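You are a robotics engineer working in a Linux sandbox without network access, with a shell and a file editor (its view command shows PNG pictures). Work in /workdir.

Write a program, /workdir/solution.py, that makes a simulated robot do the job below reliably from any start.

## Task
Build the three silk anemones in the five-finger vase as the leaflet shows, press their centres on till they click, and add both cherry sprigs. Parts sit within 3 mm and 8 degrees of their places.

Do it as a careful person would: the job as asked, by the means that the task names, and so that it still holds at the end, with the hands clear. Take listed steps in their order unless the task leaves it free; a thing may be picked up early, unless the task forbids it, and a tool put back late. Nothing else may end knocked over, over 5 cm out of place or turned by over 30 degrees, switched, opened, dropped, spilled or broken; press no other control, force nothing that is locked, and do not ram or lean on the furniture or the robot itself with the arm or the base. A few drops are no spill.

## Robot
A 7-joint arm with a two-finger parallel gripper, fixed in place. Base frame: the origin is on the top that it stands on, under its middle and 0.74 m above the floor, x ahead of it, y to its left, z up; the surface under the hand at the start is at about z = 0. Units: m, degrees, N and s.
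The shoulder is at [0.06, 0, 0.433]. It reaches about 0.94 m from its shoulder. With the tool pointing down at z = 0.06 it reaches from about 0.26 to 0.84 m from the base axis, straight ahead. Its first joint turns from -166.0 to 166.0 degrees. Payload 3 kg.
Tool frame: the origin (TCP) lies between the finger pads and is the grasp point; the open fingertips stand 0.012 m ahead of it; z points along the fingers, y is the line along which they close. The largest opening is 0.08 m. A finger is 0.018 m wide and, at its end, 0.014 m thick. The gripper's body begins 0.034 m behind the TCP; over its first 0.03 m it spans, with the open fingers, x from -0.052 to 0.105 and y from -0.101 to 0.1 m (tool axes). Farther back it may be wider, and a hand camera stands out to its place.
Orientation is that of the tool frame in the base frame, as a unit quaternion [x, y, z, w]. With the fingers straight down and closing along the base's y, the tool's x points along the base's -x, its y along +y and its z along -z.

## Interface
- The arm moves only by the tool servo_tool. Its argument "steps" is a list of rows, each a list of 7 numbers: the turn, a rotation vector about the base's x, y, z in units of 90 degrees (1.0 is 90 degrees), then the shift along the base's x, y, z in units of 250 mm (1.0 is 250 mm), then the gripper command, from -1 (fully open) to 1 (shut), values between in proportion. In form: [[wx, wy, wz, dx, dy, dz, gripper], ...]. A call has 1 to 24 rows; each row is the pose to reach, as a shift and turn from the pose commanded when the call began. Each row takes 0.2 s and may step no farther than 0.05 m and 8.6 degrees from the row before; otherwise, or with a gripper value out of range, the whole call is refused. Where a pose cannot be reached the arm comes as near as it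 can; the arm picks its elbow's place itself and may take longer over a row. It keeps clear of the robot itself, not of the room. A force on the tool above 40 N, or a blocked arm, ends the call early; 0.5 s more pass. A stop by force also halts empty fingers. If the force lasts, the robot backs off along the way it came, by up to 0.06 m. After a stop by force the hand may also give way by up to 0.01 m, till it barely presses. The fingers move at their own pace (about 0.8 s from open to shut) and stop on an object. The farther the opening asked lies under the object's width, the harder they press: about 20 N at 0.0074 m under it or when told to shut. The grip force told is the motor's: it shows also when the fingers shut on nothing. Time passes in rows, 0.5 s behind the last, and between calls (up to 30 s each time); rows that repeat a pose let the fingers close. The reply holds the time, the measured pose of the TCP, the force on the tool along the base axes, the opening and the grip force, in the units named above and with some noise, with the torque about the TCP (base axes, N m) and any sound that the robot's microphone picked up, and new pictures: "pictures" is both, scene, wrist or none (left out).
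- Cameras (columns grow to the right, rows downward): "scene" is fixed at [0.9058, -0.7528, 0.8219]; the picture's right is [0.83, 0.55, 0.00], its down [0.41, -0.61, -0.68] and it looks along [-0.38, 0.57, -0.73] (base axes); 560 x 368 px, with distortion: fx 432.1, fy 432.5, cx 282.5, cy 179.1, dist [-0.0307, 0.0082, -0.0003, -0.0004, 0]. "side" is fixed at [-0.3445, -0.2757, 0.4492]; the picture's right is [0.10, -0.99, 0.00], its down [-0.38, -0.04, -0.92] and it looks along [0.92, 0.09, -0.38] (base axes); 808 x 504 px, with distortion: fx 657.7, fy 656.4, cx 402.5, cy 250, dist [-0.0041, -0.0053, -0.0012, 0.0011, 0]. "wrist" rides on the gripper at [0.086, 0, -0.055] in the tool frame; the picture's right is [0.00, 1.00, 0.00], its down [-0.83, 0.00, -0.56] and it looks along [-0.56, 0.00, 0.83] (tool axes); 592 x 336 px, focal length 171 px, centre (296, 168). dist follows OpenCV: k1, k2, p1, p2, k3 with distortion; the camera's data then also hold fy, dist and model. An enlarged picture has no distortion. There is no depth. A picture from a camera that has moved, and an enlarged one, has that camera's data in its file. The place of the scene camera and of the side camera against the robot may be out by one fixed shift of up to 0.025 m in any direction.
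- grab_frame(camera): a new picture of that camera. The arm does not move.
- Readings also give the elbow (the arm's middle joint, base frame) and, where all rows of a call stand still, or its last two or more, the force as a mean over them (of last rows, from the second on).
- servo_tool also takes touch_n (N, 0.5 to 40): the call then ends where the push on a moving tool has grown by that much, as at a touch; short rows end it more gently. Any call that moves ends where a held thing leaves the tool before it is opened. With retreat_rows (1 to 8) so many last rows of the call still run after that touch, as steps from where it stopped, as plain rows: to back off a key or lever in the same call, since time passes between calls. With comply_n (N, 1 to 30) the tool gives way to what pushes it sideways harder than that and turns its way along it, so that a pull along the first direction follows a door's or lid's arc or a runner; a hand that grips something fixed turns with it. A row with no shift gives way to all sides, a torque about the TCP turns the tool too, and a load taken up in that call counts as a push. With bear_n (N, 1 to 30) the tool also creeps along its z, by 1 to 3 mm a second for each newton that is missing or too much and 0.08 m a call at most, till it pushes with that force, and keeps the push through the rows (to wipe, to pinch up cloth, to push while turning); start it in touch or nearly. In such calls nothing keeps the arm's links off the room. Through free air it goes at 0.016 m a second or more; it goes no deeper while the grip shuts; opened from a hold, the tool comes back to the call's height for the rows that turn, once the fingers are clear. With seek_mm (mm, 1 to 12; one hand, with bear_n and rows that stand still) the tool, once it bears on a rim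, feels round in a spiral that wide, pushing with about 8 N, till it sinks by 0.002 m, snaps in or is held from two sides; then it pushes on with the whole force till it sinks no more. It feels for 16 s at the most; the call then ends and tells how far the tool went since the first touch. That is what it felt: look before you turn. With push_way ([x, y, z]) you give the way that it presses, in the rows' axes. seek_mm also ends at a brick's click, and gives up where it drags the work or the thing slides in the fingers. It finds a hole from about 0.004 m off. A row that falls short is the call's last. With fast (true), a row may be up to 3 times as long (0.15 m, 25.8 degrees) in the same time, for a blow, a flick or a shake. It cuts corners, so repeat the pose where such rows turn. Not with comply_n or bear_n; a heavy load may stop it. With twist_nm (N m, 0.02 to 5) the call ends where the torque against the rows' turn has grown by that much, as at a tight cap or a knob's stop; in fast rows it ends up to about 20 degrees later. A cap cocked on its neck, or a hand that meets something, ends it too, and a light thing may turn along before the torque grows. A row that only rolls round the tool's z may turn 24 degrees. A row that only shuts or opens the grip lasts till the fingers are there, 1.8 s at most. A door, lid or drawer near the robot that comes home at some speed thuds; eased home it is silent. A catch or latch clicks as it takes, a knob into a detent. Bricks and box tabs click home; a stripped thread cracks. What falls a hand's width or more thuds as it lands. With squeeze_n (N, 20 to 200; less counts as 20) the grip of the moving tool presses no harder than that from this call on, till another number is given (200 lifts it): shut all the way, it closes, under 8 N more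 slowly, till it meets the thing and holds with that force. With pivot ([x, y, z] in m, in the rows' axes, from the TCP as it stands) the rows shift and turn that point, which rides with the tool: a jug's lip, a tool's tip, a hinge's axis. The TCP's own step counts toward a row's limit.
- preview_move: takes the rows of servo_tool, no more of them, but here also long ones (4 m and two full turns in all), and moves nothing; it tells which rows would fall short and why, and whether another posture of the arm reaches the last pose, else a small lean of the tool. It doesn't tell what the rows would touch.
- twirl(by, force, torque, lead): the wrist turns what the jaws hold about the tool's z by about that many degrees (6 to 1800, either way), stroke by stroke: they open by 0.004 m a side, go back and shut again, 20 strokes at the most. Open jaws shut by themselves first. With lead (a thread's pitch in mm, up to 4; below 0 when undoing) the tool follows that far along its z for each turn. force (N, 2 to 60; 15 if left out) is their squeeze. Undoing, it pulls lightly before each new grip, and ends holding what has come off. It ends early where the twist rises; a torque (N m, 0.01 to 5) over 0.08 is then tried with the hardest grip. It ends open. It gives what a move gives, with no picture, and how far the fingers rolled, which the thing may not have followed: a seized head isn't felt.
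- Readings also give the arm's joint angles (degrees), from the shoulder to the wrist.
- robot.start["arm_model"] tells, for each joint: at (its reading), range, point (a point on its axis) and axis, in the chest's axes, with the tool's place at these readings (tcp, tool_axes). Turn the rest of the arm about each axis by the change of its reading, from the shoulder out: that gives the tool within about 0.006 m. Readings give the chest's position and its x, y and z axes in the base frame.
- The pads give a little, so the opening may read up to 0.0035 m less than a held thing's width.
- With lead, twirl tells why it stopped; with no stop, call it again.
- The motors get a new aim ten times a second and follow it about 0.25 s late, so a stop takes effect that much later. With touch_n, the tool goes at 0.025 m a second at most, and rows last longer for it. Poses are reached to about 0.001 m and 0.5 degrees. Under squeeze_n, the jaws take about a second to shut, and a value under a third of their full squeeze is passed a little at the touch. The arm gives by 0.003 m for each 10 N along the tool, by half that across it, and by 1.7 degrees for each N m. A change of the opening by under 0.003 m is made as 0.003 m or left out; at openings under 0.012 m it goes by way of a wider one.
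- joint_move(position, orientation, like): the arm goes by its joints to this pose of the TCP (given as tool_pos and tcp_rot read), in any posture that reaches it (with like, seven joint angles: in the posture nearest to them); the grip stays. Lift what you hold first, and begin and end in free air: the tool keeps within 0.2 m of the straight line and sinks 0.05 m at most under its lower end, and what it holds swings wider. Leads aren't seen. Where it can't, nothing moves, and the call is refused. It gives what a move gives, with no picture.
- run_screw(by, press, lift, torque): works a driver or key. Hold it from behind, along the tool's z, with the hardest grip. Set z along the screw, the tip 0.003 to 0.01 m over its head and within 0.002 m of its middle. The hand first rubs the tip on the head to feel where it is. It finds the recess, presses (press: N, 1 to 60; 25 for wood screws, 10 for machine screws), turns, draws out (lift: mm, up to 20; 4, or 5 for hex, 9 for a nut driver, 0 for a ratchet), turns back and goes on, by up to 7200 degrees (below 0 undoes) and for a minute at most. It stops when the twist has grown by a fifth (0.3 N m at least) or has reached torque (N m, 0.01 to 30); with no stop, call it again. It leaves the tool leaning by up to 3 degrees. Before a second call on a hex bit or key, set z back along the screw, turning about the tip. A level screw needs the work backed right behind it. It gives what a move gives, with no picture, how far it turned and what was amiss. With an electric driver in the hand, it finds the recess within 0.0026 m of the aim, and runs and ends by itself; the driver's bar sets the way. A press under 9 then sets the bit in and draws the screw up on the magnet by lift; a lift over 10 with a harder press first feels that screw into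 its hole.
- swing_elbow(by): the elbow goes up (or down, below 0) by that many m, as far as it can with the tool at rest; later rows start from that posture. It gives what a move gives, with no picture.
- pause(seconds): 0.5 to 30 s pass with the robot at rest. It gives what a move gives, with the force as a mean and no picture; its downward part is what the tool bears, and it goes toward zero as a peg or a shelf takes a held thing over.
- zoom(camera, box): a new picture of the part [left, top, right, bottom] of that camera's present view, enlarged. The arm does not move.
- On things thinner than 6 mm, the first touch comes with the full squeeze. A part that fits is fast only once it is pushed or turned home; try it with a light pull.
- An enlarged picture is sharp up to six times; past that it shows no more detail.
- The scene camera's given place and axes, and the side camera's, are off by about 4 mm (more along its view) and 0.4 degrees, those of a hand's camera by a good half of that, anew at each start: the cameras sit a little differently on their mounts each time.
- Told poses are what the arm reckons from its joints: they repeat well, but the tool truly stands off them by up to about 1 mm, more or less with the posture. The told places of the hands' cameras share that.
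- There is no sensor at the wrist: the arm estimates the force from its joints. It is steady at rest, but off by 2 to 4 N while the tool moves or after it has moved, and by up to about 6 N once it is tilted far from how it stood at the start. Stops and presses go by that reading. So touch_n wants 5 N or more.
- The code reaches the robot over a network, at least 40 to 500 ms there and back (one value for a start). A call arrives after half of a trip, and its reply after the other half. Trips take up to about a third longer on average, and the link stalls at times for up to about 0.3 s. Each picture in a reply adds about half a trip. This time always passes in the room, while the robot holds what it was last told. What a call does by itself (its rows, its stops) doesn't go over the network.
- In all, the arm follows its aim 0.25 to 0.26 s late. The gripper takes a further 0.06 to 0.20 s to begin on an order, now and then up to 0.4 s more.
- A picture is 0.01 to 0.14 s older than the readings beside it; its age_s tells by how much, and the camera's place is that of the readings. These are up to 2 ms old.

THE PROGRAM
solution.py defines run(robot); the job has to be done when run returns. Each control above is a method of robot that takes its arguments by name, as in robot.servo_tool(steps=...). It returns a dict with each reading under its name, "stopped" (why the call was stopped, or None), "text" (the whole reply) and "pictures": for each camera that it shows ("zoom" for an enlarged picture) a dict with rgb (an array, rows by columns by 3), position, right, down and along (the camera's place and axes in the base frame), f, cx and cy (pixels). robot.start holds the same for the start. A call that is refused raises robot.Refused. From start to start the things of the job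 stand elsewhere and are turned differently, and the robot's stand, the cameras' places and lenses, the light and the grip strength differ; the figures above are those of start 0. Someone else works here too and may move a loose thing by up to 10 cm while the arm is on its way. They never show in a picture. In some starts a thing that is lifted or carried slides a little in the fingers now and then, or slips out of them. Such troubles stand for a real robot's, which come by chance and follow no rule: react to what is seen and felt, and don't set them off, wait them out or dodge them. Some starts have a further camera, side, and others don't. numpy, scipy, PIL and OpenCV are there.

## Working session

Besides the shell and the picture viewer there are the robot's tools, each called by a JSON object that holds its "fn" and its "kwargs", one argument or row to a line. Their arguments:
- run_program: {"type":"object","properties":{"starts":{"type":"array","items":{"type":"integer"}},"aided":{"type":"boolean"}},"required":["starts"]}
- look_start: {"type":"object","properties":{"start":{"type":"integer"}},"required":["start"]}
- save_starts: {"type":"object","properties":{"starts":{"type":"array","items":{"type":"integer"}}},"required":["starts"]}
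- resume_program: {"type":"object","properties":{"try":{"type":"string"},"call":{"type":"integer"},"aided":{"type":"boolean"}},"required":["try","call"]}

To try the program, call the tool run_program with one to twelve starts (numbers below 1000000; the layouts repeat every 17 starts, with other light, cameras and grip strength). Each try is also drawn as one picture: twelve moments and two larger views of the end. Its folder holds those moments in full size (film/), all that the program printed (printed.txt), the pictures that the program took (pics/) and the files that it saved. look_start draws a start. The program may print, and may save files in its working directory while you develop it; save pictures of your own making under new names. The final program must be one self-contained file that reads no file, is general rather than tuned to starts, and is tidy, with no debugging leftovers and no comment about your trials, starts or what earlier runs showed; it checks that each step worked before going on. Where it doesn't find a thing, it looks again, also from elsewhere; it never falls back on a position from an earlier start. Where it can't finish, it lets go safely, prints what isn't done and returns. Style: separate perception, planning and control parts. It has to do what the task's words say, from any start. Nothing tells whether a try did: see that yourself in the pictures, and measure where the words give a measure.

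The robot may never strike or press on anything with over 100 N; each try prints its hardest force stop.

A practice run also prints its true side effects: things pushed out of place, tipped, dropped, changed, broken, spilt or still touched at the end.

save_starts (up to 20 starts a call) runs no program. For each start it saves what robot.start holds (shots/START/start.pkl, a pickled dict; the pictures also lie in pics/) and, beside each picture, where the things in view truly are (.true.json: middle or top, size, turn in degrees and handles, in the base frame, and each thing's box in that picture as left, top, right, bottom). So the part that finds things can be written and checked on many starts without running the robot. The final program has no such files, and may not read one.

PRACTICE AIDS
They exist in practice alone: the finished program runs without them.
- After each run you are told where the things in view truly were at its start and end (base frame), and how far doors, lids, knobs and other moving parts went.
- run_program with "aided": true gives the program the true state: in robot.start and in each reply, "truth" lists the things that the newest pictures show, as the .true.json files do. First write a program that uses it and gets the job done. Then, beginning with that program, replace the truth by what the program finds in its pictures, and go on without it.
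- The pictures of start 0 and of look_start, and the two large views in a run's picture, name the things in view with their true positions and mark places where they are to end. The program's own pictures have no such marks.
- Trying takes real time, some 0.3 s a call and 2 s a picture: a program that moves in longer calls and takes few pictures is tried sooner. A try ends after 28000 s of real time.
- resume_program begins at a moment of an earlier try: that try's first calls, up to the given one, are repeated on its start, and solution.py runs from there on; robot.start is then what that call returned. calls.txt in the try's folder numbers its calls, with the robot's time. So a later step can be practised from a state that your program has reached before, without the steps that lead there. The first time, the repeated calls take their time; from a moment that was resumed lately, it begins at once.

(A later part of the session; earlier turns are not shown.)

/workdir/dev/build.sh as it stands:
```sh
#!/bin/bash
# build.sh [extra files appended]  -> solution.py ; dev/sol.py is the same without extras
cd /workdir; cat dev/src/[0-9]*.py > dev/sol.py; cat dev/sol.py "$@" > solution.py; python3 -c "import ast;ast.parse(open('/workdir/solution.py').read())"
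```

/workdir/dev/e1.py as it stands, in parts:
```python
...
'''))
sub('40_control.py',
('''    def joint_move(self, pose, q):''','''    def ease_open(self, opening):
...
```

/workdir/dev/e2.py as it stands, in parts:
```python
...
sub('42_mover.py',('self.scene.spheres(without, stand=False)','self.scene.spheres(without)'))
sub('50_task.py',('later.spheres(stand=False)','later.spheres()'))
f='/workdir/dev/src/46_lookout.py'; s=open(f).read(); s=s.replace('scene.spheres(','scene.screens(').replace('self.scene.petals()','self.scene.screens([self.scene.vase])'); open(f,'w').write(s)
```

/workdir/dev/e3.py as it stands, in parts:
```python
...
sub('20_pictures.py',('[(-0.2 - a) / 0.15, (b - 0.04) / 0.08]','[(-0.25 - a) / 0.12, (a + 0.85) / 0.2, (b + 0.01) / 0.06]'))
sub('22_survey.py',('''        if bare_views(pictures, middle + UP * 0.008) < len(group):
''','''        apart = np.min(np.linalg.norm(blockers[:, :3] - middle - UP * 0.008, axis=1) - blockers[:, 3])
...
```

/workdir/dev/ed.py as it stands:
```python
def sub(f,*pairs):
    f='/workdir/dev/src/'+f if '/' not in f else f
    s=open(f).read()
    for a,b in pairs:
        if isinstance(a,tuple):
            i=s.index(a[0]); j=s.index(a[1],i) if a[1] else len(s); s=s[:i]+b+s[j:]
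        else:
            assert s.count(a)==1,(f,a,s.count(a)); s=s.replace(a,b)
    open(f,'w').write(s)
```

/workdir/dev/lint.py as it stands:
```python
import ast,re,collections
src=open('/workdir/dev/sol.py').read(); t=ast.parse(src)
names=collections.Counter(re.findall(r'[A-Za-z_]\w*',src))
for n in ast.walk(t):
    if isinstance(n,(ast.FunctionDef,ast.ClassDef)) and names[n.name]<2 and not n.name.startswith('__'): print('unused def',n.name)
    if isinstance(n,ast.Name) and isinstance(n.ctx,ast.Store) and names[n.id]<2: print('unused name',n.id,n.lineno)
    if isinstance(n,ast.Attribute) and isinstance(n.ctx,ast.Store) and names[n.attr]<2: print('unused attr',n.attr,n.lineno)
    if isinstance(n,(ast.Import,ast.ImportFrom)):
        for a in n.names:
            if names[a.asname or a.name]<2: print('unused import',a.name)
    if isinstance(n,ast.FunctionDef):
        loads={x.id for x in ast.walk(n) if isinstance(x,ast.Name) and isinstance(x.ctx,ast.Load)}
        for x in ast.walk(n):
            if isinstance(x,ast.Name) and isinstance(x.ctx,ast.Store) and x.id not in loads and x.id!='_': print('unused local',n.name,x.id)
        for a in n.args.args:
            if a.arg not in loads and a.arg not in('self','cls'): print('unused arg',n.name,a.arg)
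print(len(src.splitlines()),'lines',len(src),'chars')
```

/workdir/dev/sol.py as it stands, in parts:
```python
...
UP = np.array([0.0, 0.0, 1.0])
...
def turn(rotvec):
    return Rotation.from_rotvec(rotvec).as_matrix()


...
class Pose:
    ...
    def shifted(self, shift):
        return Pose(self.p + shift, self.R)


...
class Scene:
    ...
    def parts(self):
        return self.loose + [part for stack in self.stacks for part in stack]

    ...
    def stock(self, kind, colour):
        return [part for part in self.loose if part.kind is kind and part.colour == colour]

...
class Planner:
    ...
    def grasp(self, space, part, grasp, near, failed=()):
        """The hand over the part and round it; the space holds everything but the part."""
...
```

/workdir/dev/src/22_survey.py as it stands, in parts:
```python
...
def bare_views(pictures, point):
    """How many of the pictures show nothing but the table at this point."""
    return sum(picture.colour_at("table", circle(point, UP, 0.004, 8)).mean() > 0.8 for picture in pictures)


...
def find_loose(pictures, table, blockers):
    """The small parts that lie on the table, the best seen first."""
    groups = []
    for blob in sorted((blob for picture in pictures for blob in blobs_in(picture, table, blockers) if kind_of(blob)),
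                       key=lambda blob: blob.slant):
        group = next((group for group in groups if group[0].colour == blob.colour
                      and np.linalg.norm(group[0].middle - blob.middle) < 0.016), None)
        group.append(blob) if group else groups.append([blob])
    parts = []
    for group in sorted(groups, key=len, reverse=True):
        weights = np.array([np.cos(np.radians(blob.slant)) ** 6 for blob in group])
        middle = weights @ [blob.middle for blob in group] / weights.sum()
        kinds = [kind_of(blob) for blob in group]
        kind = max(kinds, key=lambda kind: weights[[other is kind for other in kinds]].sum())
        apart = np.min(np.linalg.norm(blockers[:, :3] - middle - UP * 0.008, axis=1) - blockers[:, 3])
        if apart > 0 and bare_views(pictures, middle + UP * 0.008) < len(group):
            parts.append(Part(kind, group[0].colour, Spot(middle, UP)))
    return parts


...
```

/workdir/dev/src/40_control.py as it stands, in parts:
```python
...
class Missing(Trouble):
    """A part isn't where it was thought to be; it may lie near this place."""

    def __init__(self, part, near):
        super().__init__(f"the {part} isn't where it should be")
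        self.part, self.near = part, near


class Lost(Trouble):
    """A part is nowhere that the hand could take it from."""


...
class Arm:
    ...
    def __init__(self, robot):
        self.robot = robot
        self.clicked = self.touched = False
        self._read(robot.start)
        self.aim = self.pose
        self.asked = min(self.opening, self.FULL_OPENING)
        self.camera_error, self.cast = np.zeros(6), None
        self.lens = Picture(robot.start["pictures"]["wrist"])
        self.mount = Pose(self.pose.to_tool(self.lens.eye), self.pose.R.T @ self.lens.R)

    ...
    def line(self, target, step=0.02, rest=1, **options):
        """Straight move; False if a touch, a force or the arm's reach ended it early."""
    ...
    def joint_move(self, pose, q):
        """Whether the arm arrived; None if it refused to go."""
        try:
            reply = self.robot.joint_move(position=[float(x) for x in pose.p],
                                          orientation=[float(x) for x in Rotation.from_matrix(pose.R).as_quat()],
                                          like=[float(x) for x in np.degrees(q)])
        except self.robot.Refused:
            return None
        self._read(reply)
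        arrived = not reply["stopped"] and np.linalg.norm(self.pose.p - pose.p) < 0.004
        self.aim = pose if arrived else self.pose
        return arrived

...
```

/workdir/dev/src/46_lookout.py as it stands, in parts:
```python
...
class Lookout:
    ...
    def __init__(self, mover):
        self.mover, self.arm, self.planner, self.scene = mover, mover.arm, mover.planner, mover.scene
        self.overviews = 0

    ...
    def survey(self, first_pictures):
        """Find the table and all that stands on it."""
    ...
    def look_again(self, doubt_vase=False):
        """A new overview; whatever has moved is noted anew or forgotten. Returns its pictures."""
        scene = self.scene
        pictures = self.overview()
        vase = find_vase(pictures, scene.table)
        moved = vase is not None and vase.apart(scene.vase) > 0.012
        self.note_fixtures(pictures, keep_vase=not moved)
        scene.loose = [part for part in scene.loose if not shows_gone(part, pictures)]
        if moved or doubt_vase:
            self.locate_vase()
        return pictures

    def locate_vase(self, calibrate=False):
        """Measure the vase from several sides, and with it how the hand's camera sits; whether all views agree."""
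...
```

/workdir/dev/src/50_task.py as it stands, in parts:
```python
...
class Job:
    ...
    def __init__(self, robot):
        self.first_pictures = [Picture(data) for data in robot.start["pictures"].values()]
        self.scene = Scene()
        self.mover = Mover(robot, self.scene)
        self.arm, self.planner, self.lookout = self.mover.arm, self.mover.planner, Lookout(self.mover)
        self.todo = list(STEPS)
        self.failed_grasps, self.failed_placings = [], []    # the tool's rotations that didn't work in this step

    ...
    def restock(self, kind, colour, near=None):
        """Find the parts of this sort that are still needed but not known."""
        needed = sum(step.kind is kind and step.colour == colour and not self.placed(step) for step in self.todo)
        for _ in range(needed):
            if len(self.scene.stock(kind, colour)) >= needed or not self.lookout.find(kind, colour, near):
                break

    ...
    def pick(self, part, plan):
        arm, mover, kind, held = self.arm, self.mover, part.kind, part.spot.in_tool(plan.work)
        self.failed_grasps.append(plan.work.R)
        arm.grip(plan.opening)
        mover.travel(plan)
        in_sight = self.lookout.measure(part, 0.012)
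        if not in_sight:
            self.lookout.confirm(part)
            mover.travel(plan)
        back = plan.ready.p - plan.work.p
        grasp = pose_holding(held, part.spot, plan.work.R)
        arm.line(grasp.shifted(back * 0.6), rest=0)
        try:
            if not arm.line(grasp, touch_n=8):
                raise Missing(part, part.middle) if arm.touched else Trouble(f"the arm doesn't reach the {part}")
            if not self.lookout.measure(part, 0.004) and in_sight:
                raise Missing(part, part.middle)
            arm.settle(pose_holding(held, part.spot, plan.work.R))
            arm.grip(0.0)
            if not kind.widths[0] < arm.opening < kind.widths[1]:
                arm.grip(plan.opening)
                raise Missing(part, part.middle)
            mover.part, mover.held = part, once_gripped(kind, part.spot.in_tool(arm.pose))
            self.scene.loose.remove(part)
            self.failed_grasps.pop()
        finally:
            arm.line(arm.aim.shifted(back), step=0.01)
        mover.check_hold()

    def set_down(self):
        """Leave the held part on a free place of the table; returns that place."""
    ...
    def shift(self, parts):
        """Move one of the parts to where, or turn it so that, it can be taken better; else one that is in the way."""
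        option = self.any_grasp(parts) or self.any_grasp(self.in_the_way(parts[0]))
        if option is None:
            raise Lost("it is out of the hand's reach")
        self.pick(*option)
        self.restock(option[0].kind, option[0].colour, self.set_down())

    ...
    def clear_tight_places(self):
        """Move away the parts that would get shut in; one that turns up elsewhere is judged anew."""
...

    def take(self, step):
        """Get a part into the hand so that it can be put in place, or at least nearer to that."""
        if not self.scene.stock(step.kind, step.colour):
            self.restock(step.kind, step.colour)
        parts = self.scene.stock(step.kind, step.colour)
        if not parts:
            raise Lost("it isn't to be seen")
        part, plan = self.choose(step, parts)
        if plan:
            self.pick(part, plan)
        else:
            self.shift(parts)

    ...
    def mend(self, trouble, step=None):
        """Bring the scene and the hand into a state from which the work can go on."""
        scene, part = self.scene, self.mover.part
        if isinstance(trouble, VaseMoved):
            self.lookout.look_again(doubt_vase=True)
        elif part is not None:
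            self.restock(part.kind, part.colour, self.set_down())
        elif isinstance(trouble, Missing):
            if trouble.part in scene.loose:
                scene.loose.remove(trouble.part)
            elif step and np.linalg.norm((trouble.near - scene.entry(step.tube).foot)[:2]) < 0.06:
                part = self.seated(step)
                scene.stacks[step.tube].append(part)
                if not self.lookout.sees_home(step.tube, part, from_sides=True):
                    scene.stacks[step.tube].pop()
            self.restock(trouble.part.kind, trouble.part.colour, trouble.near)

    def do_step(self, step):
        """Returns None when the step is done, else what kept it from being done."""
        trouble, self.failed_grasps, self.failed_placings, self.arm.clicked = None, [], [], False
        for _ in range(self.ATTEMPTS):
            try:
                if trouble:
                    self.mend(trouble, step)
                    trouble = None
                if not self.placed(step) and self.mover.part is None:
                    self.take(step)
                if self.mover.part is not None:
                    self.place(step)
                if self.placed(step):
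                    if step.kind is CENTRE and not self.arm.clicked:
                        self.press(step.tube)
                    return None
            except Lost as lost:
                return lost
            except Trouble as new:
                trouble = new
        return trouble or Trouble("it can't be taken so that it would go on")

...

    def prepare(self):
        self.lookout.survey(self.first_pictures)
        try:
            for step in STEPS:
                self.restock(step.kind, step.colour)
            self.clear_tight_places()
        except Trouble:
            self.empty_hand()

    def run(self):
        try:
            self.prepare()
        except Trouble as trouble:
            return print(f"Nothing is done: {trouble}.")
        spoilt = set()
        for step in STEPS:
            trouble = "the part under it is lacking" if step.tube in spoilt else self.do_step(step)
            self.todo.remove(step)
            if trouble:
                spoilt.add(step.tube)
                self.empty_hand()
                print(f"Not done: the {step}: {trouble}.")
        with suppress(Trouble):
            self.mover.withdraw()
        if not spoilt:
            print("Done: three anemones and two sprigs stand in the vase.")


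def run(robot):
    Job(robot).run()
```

View /workdir/dev/m.png

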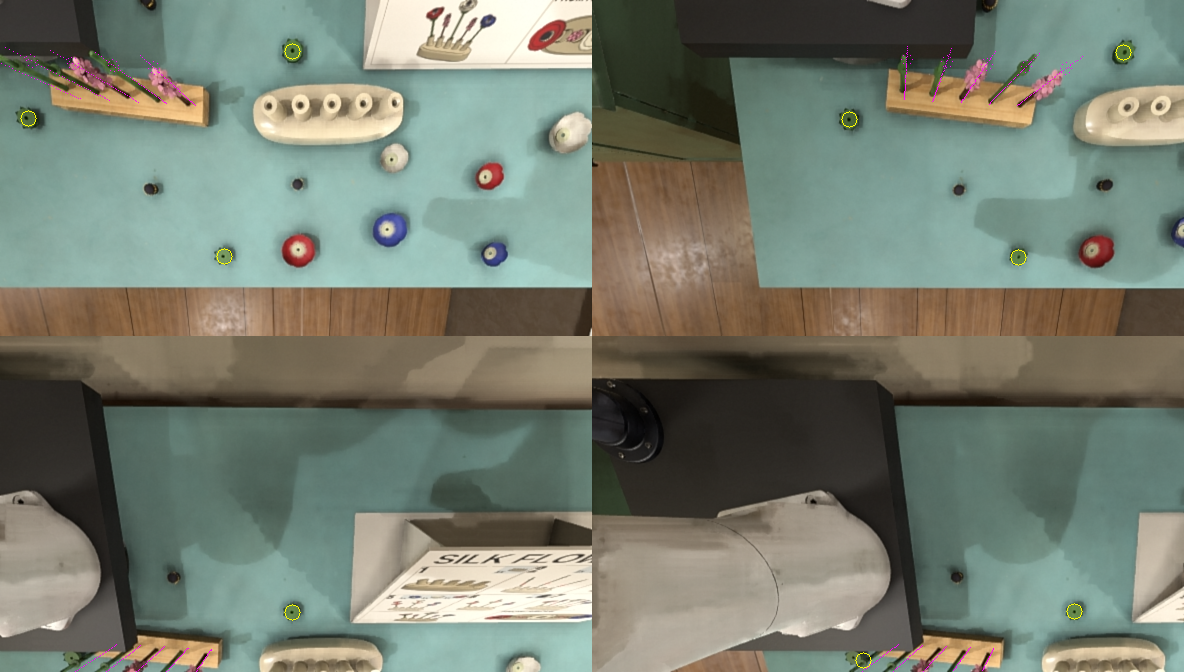

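```bash
cd /workdir; awk -v a=88 -v b=260 -F'[][]' '$2>=a && $2<=b' runs/073_start183/log.txt | grep -v "fit_from\|fit_fallen" | cut -c1-230 | head -60; grep -n "def fit_vase" -A32 dev/src/24_fit.py
```

```text
[92]   fit fit_part<fit_held_rod [26] sup 0.94 vis 0.99 [0.12 0.91 0.17] [-0.15  0.24  0.  ]
[92] measure_held -> 1.6 w 4.6 held [-48.3    0.25 135.71] [ 0.34 -0.   -0.94]
[93]   fit fit_mouth<measure_entry [27] sup 0.03 vis 0.99 [ 0.74  0.48 -0.  ] [0. 0. 0.]
[93] !! measure_entry false
[98]   fit fit_part<fit_held_rod [28] sup 0.95 vis 1.01 [ 0.22 -0.69  0.42] [ 0.07 -0.05  0.  ]
[98] measure_held -> 1.0 w 4.6 held [-48.19  -0.61 136.09] [ 0.34  0.   -0.94]
[99]   fit fit_mouth<measure_entry [29] sup 0.09 vis 0.98 [ 0.65 -0.87  0.  ] [0. 0. 0.]
[99] !! measure_entry false
[99] !! place VaseMoved the vase isn't where it was
[99] look_again !!
[167]   fit fit_vase<locate_vase [36, 37] sup 0.57 vis 4.66 [-0.04 -2.35  0.  ] [0.   0.   0.18] [0.34 0.81]
[167] !! locate_vase false
[167] look_again -> red large ring [ 669. -126.]; centre [ 276. -315.]; calyx [ 362. -372.]; red small ring [ 502. -378.]; white small ring [ 865. -169.]; blue large ring [ 556. -274.]; white large ring [ 665. -352.]; calyx [ 175.
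[174]   fit fit_part<fit_held_rod [38] sup 0.74 vis 0.99 [-0.59  1.01 -1.05] [ 0.   -0.03  0.  ]
[174] measure_held -> 1.6 w 4.6 held [-48.86   0.39 135.01] [ 0.34  0.   -0.94]
[175]   fit fit_mouth<measure_entry [39] sup 0.77 vis 1.00 [-0.24 -2.64  0.  ] [0. 0. 0.]
[184]   fit fit_part<sits_home [42] sup 0.72 vis 1.33 [ 0.47 -1.71 -2.03] [ 0.26 -0.52  0.  ]
[184] do_step 0 short stem green cpu 52
[184] pick short stem [  41.54 -280.59    6.  ] pitch -10 cost 0.70 q [-83.   2.  -9. 170.  23.  17.  16.]
[188]   fit fit_part<fit_at [43] sup 0.83 vis 1.33 [-0.94 -3.14 -0.06] [-0.56  0.65  0.  ]
[191]   fit fit_part<fit_at [44] sup 0.82 vis 1.33 [-0.21  0.06 -0.1 ] [-0.34  0.35  0.  ]
[194] pick -> w 4.7 held [-18.45  -0.23 105.78] [ 0.17  0.   -0.98]
[205]   fit fit_part<fit_held_rod [45] sup 0.95 vis 1.11 [ 0.07  0.33 -0.05] [-0.01  0.89  0.  ]
[205] measure_held -> 2.2 w 4.7 held [-16.73   0.1  106.01] [ 0.16  0.   -0.99]
[206]   fit fit_mouth<measure_entry [46] sup 0.76 vis 0.96 [ 0.46 -2.51  0.02] [0. 0. 0.]
[218]   fit fit_part<sits_home [49] sup 0.85 vis 1.33 [ 0.5  -2.66  0.13] [0.75 0.07 0.  ]
[218] do_step 4 short stem green cpu 58
[218] pick short stem [  84.33 -270.37    6.  ] pitch -30 cost 0.61 q [-111.    6.   18.  163.   33.   38.   16.]
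[222]   fit fit_part<fit_at [50] sup 0.75 vis 1.33 [-0.72 -1.88 -0.05] [-0.05  0.52  0.  ]
[225]   fit fit_part<fit_at [51] sup 0.73 vis 1.33 [-0.15 -0.25 -0.08] [-0.03  0.04  0.  ]
[228] pick -> w 4.6 held [-54.5    0.06  93.97] [ 0.5  -0.   -0.87]
[243]   fit fit_part<fit_held_rod [52] sup 0.92 vis 0.99 [0.73 0.06 0.77] [0.18 0.4  0.  ]
[243] measure_held -> 2.1 w 4.6 held [-53.1   -0.17  95.13] [ 0.49  0.   -0.87]
[244]   fit fit_mouth<measure_entry [53] sup 0.60 vis 1.00 [-1.99 -2.77  0.  ] [0. 0. 0.]
[253]   fit fit_part<sits_home [56] sup 0.28 vis 1.33 [-0.46 -0.62 -1.65] [ 0.46 -1.27  0.  ]
[253] !! sees_home false
[254] !! release Missing the short stem isn't where it should be
[258]   fit fit_part<sits_home [57, 58] sup 0.48 vis 0.82 [-0.62 -0.74  0.18] [ 0.41 -1.38  0.  ] [0.46 0.56]
[258] do_step 0 calyx green cpu 67
[258] pick calyx [ 111.67 -422.75    0.  ] pitch -0 cost 0.11 q [-83.  34.  -0. 144.   1.   1.  16.]
247:def fit_vase(vase, pictures, radius, camera_spread=np.zeros(6), filled=(), blockers=()):
248-    """The vase as the pictures show it, and the fit."""
249-    def edges_of(picture, move):
250-        return [edge for tube in range(5)
251-                for edge in mouth_edges(picture, vase.mouth(tube).in_base(move), tube not in filled)]
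252-    spread = [radius, radius, 0, 0, 0, 300 * radius]
253-    fit = Fit(edges_of, pictures, Pose(vase.middle, np.eye(3)), spread, camera_spread, blockers).run(radius)
254-    fit.refine((12, 12, 9, 9, 6, 6, 4, 4, 3, 2.5, 2, 2) if camera_spread.any() else (4, 2.5, 2))
255-    return Vase(fit.move.to_base(vase.middle), vase.yaw + rotvec_of(fit.move.R)[2]), fit
```

```bash
cd /workdir/dev; python3 - <<'E'
from ed import sub
sub('22_survey.py',
("""        if apart > 0 and bare_views(pictures, middle + UP * 0.008) < len(group):
""","""        alone = all(np.linalg.norm(other.spot.foot - middle) > 0.8 * (other.kind.radius + kind.radius) for other in parts)
        if apart > 0 and alone and bare_views(pictures, middle + UP * 0.008) < len(group):
"""))
sub('40_control.py',
("""    def __init__(self, part, near):
        super().__init__(f"the {part} isn't where it should be")
""","""    def __init__(self, part, near, what="isn't where it should be"):
        super().__init__(f"the {part} {what}")
"""),
("""        self.clicked = self.touched = False
""","""        self.clicked = self.touched = False
        self.bumped = False      # into something, on a way that was thought to be free
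"""),
("""        arrived = not reply["stopped"] and np.linalg""","""        self.bumped |= bool(reply["stopped"]) and not self.slipped
        arrived = not reply["stopped"] and np.linalg"""),
('''    """A part is nowhere that the hand could take it from."""''','''    """A part isn't to be seen anywhere."""'''))
sub('46_lookout.py',
("""        if moved or doubt_vase:
            self.locate_vase()
""","""        if (moved or doubt_vase) and not self.locate_vase():
            self.locate_vase()
"""))
sub('50_task.py',
("""        self.failed_grasps, self.failed_placings = [], []    #""","""        self.judged_vase = None      # where the vase stood when the parts round it were last judged
        self.failed_grasps, self.failed_placings = [], []    #"""),
("""        arm.line(grasp.shifted(back * 0.6), rest=0)
        try:
            if not arm.line(grasp, touch_n=8):
                raise""","""        try:
            if not (arm.line(grasp.shifted(back * 0.6), rest=0, touch_n=8) and arm.line(grasp, touch_n=8)):
                arm.bumped |= arm.touched
                raise"""),
("""            raise Lost("it is out of the hand's reach")""","""            raise Missing(parts[0], parts[0].middle, "is out of the hand's reach")"""),
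("""    def take(self, step):
""","""    def take_stock(self):
        \"\"\"See that the parts which are still needed are known, and lie where they can be taken in their turn.\"\"\"
        self.judged_vase = self.scene.vase
        for step in self.todo:
            self.restock(step.kind, step.colour)
        self.clear_tight_places()

    def take(self, step):
"""),
("""        if not self.scene.stock(step.kind, step.colour):
            self.restock(step.kind, step.colour)
        parts""","""        if self.scene.vase is not self.judged_vase:
            self.take_stock()
        if not self.scene.stock(step.kind, step.colour):
            self.restock(step.kind, step.colour)
        parts"""),
("""        if isinstance(trouble, VaseMoved):
            self.lookout.look_again(doubt_vase=True)
        elif part is not None:
            self.restock(part.kind, part.colour, self.set_down())
        elif isinstance(trouble, Missing):
""","""        if self.arm.bumped or isinstance(trouble, VaseMoved):
            self.arm.bumped, self.judged_vase = False, None
            self.lookout.look_again(doubt_vase=True)
        if part is not None and not isinstance(trouble, VaseMoved):
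            self.restock(part.kind, part.colour, self.set_down())
        elif isinstance(trouble, Missing):
"""),
("""                if trouble:
                    self.mend(trouble, step)
                    trouble = None
""","""                if trouble or self.arm.bumped:
                    self.mend(trouble, step)
                    trouble = None
"""),
(("    def prepare(self):","    def run(self):"),""),
("""            self.prepare()
""","""            self.lookout.survey(self.first_pictures)
"""))
E
sed -n '/def clear_tight_places/,/# ---- putting/p;/def mend/,$p' src/50_task.py
```

```text
    def clear_tight_places(self):
        """Move away the parts that would get shut in; one that turns up elsewhere is judged anew."""
        judged = set()
        for _ in range(4):
            for part in [part for part in self.scene.loose if not part.sunk and part not in judged]:
                judged.add(part)
                try:
                    if part in self.scene.loose and self.shut_in(part):
                        self.shift([part])
                except Trouble as trouble:
                    self.mend(trouble)

    def take_stock(self):
        """See that the parts which are still needed are known, and lie where they can be taken in their turn."""
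        self.judged_vase = self.scene.vase
        for step in self.todo:
            self.restock(step.kind, step.colour)
        self.clear_tight_places()

    def take(self, step):
        """Get a part into the hand so that it can be put in place, or at least nearer to that."""
        if self.scene.vase is not self.judged_vase:
            self.take_stock()
        if not self.scene.stock(step.kind, step.colour):
            self.restock(step.kind, step.colour)
        parts = self.scene.stock(step.kind, step.colour)
        if not parts:
            raise Lost("it isn't to be seen")
        part, plan = self.choose(step, parts)
        if plan:
            self.pick(part, plan)
        else:
            self.shift(parts)

    # ---- putting in place ----
    def mend(self, trouble, step=None):
        """Bring the scene and the hand into a state from which the work can go on."""
        scene, part = self.scene, self.mover.part
        if self.arm.bumped or isinstance(trouble, VaseMoved):
            self.arm.bumped, self.judged_vase = False, None
            self.lookout.look_again(doubt_vase=True)
        if part is not None and not isinstance(trouble, VaseMoved):
            self.restock(part.kind, part.colour, self.set_down())
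        elif isinstance(trouble, Missing):
            if trouble.part in scene.loose:
                scene.loose.remove(trouble.part)
            elif step and np.linalg.norm((trouble.near - scene.entry(step.tube).foot)[:2]) < 0.06:
                part = self.seated(step)
                scene.stacks[step.tube].append(part)
                if not self.lookout.sees_home(step.tube, part, from_sides=True):
                    scene.stacks[step.tube].pop()
            self.restock(trouble.part.kind, trouble.part.colour, trouble.near)

    def do_step(self, step):
        """Returns None when the step is done, else what kept it from being done."""
        trouble, self.failed_grasps, self.failed_placings, self.arm.clicked = None, [], [], False
        for _ in range(self.ATTEMPTS):
            try:
                if trouble or self.arm.bumped:
                    self.mend(trouble, step)
                    trouble = None
                if not self.placed(step) and self.mover.part is None:
                    self.take(step)
                if self.mover.part is not None:
                    self.place(step)
                if self.placed(step):
                    if step.kind is CENTRE and not self.arm.clicked:
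                        self.press(step.tube)
                    return None
            except Lost as lost:
                return lost
            except Trouble as new:
                trouble = new
        return trouble or Trouble("it can't be taken so that it would go on")

    def empty_hand(self):
        """Put down whatever the hand still holds: on a free place, else gently on what lies under it."""
        arm, mover = self.arm, self.mover
        with suppress(Trouble):
            if mover.part is not None:
                self.set_down()
        with suppress(Trouble):
            if mover.part is not None:
                start = arm.aim
                arm.line(start.shifted(UP * (0.02 - start.p[2])), touch_n=6)
                mover.let_go()
                arm.line(start)

    def run(self):
        try:
            self.lookout.survey(self.first_pictures)
        except Trouble as trouble:
            return print(f"Nothing is done: {trouble}.")
        spoilt = set()
        for step in STEPS:
            trouble = "the part under it is lacking" if step.tube in spoilt else self.do_step(step)
            self.todo.remove(step)
            if trouble:
                spoilt.add(step.tube)
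                self.empty_hand()
                print(f"Not done: the {step}: {trouble}.")
        with suppress(Trouble):
            self.mover.withdraw()
        if not spoilt:
            print("Done: three anemones and two sprigs stand in the vase.")


def run(robot):
    Job(robot).run()
```

```bash
cd /workdir/dev; python3 - <<'E'
from ed import sub
sub('22_survey.py',
("""        alone = all(np.linalg.norm(other.spot.foot - middle) > 0.8 * (other.kind.radius + kind.radius) for other in parts)
""","""        alone = all(np.linalg.norm(part.spot.foot - middle) > 0.8 * (part.kind.radius + kind.radius) for part in parts)
"""))
sub('50_task.py',
("""        self.clear_tight_places()

    def take(""","""        self.clear_tight_places()
        self.failed_grasps = []

    def take("""))
E
cd ..; dev/build.sh dev/dbg.py; awk 'length>120' dev/src/*.py; python3 dev/lint.py
```

```text
2893 lines 143972 chars
```

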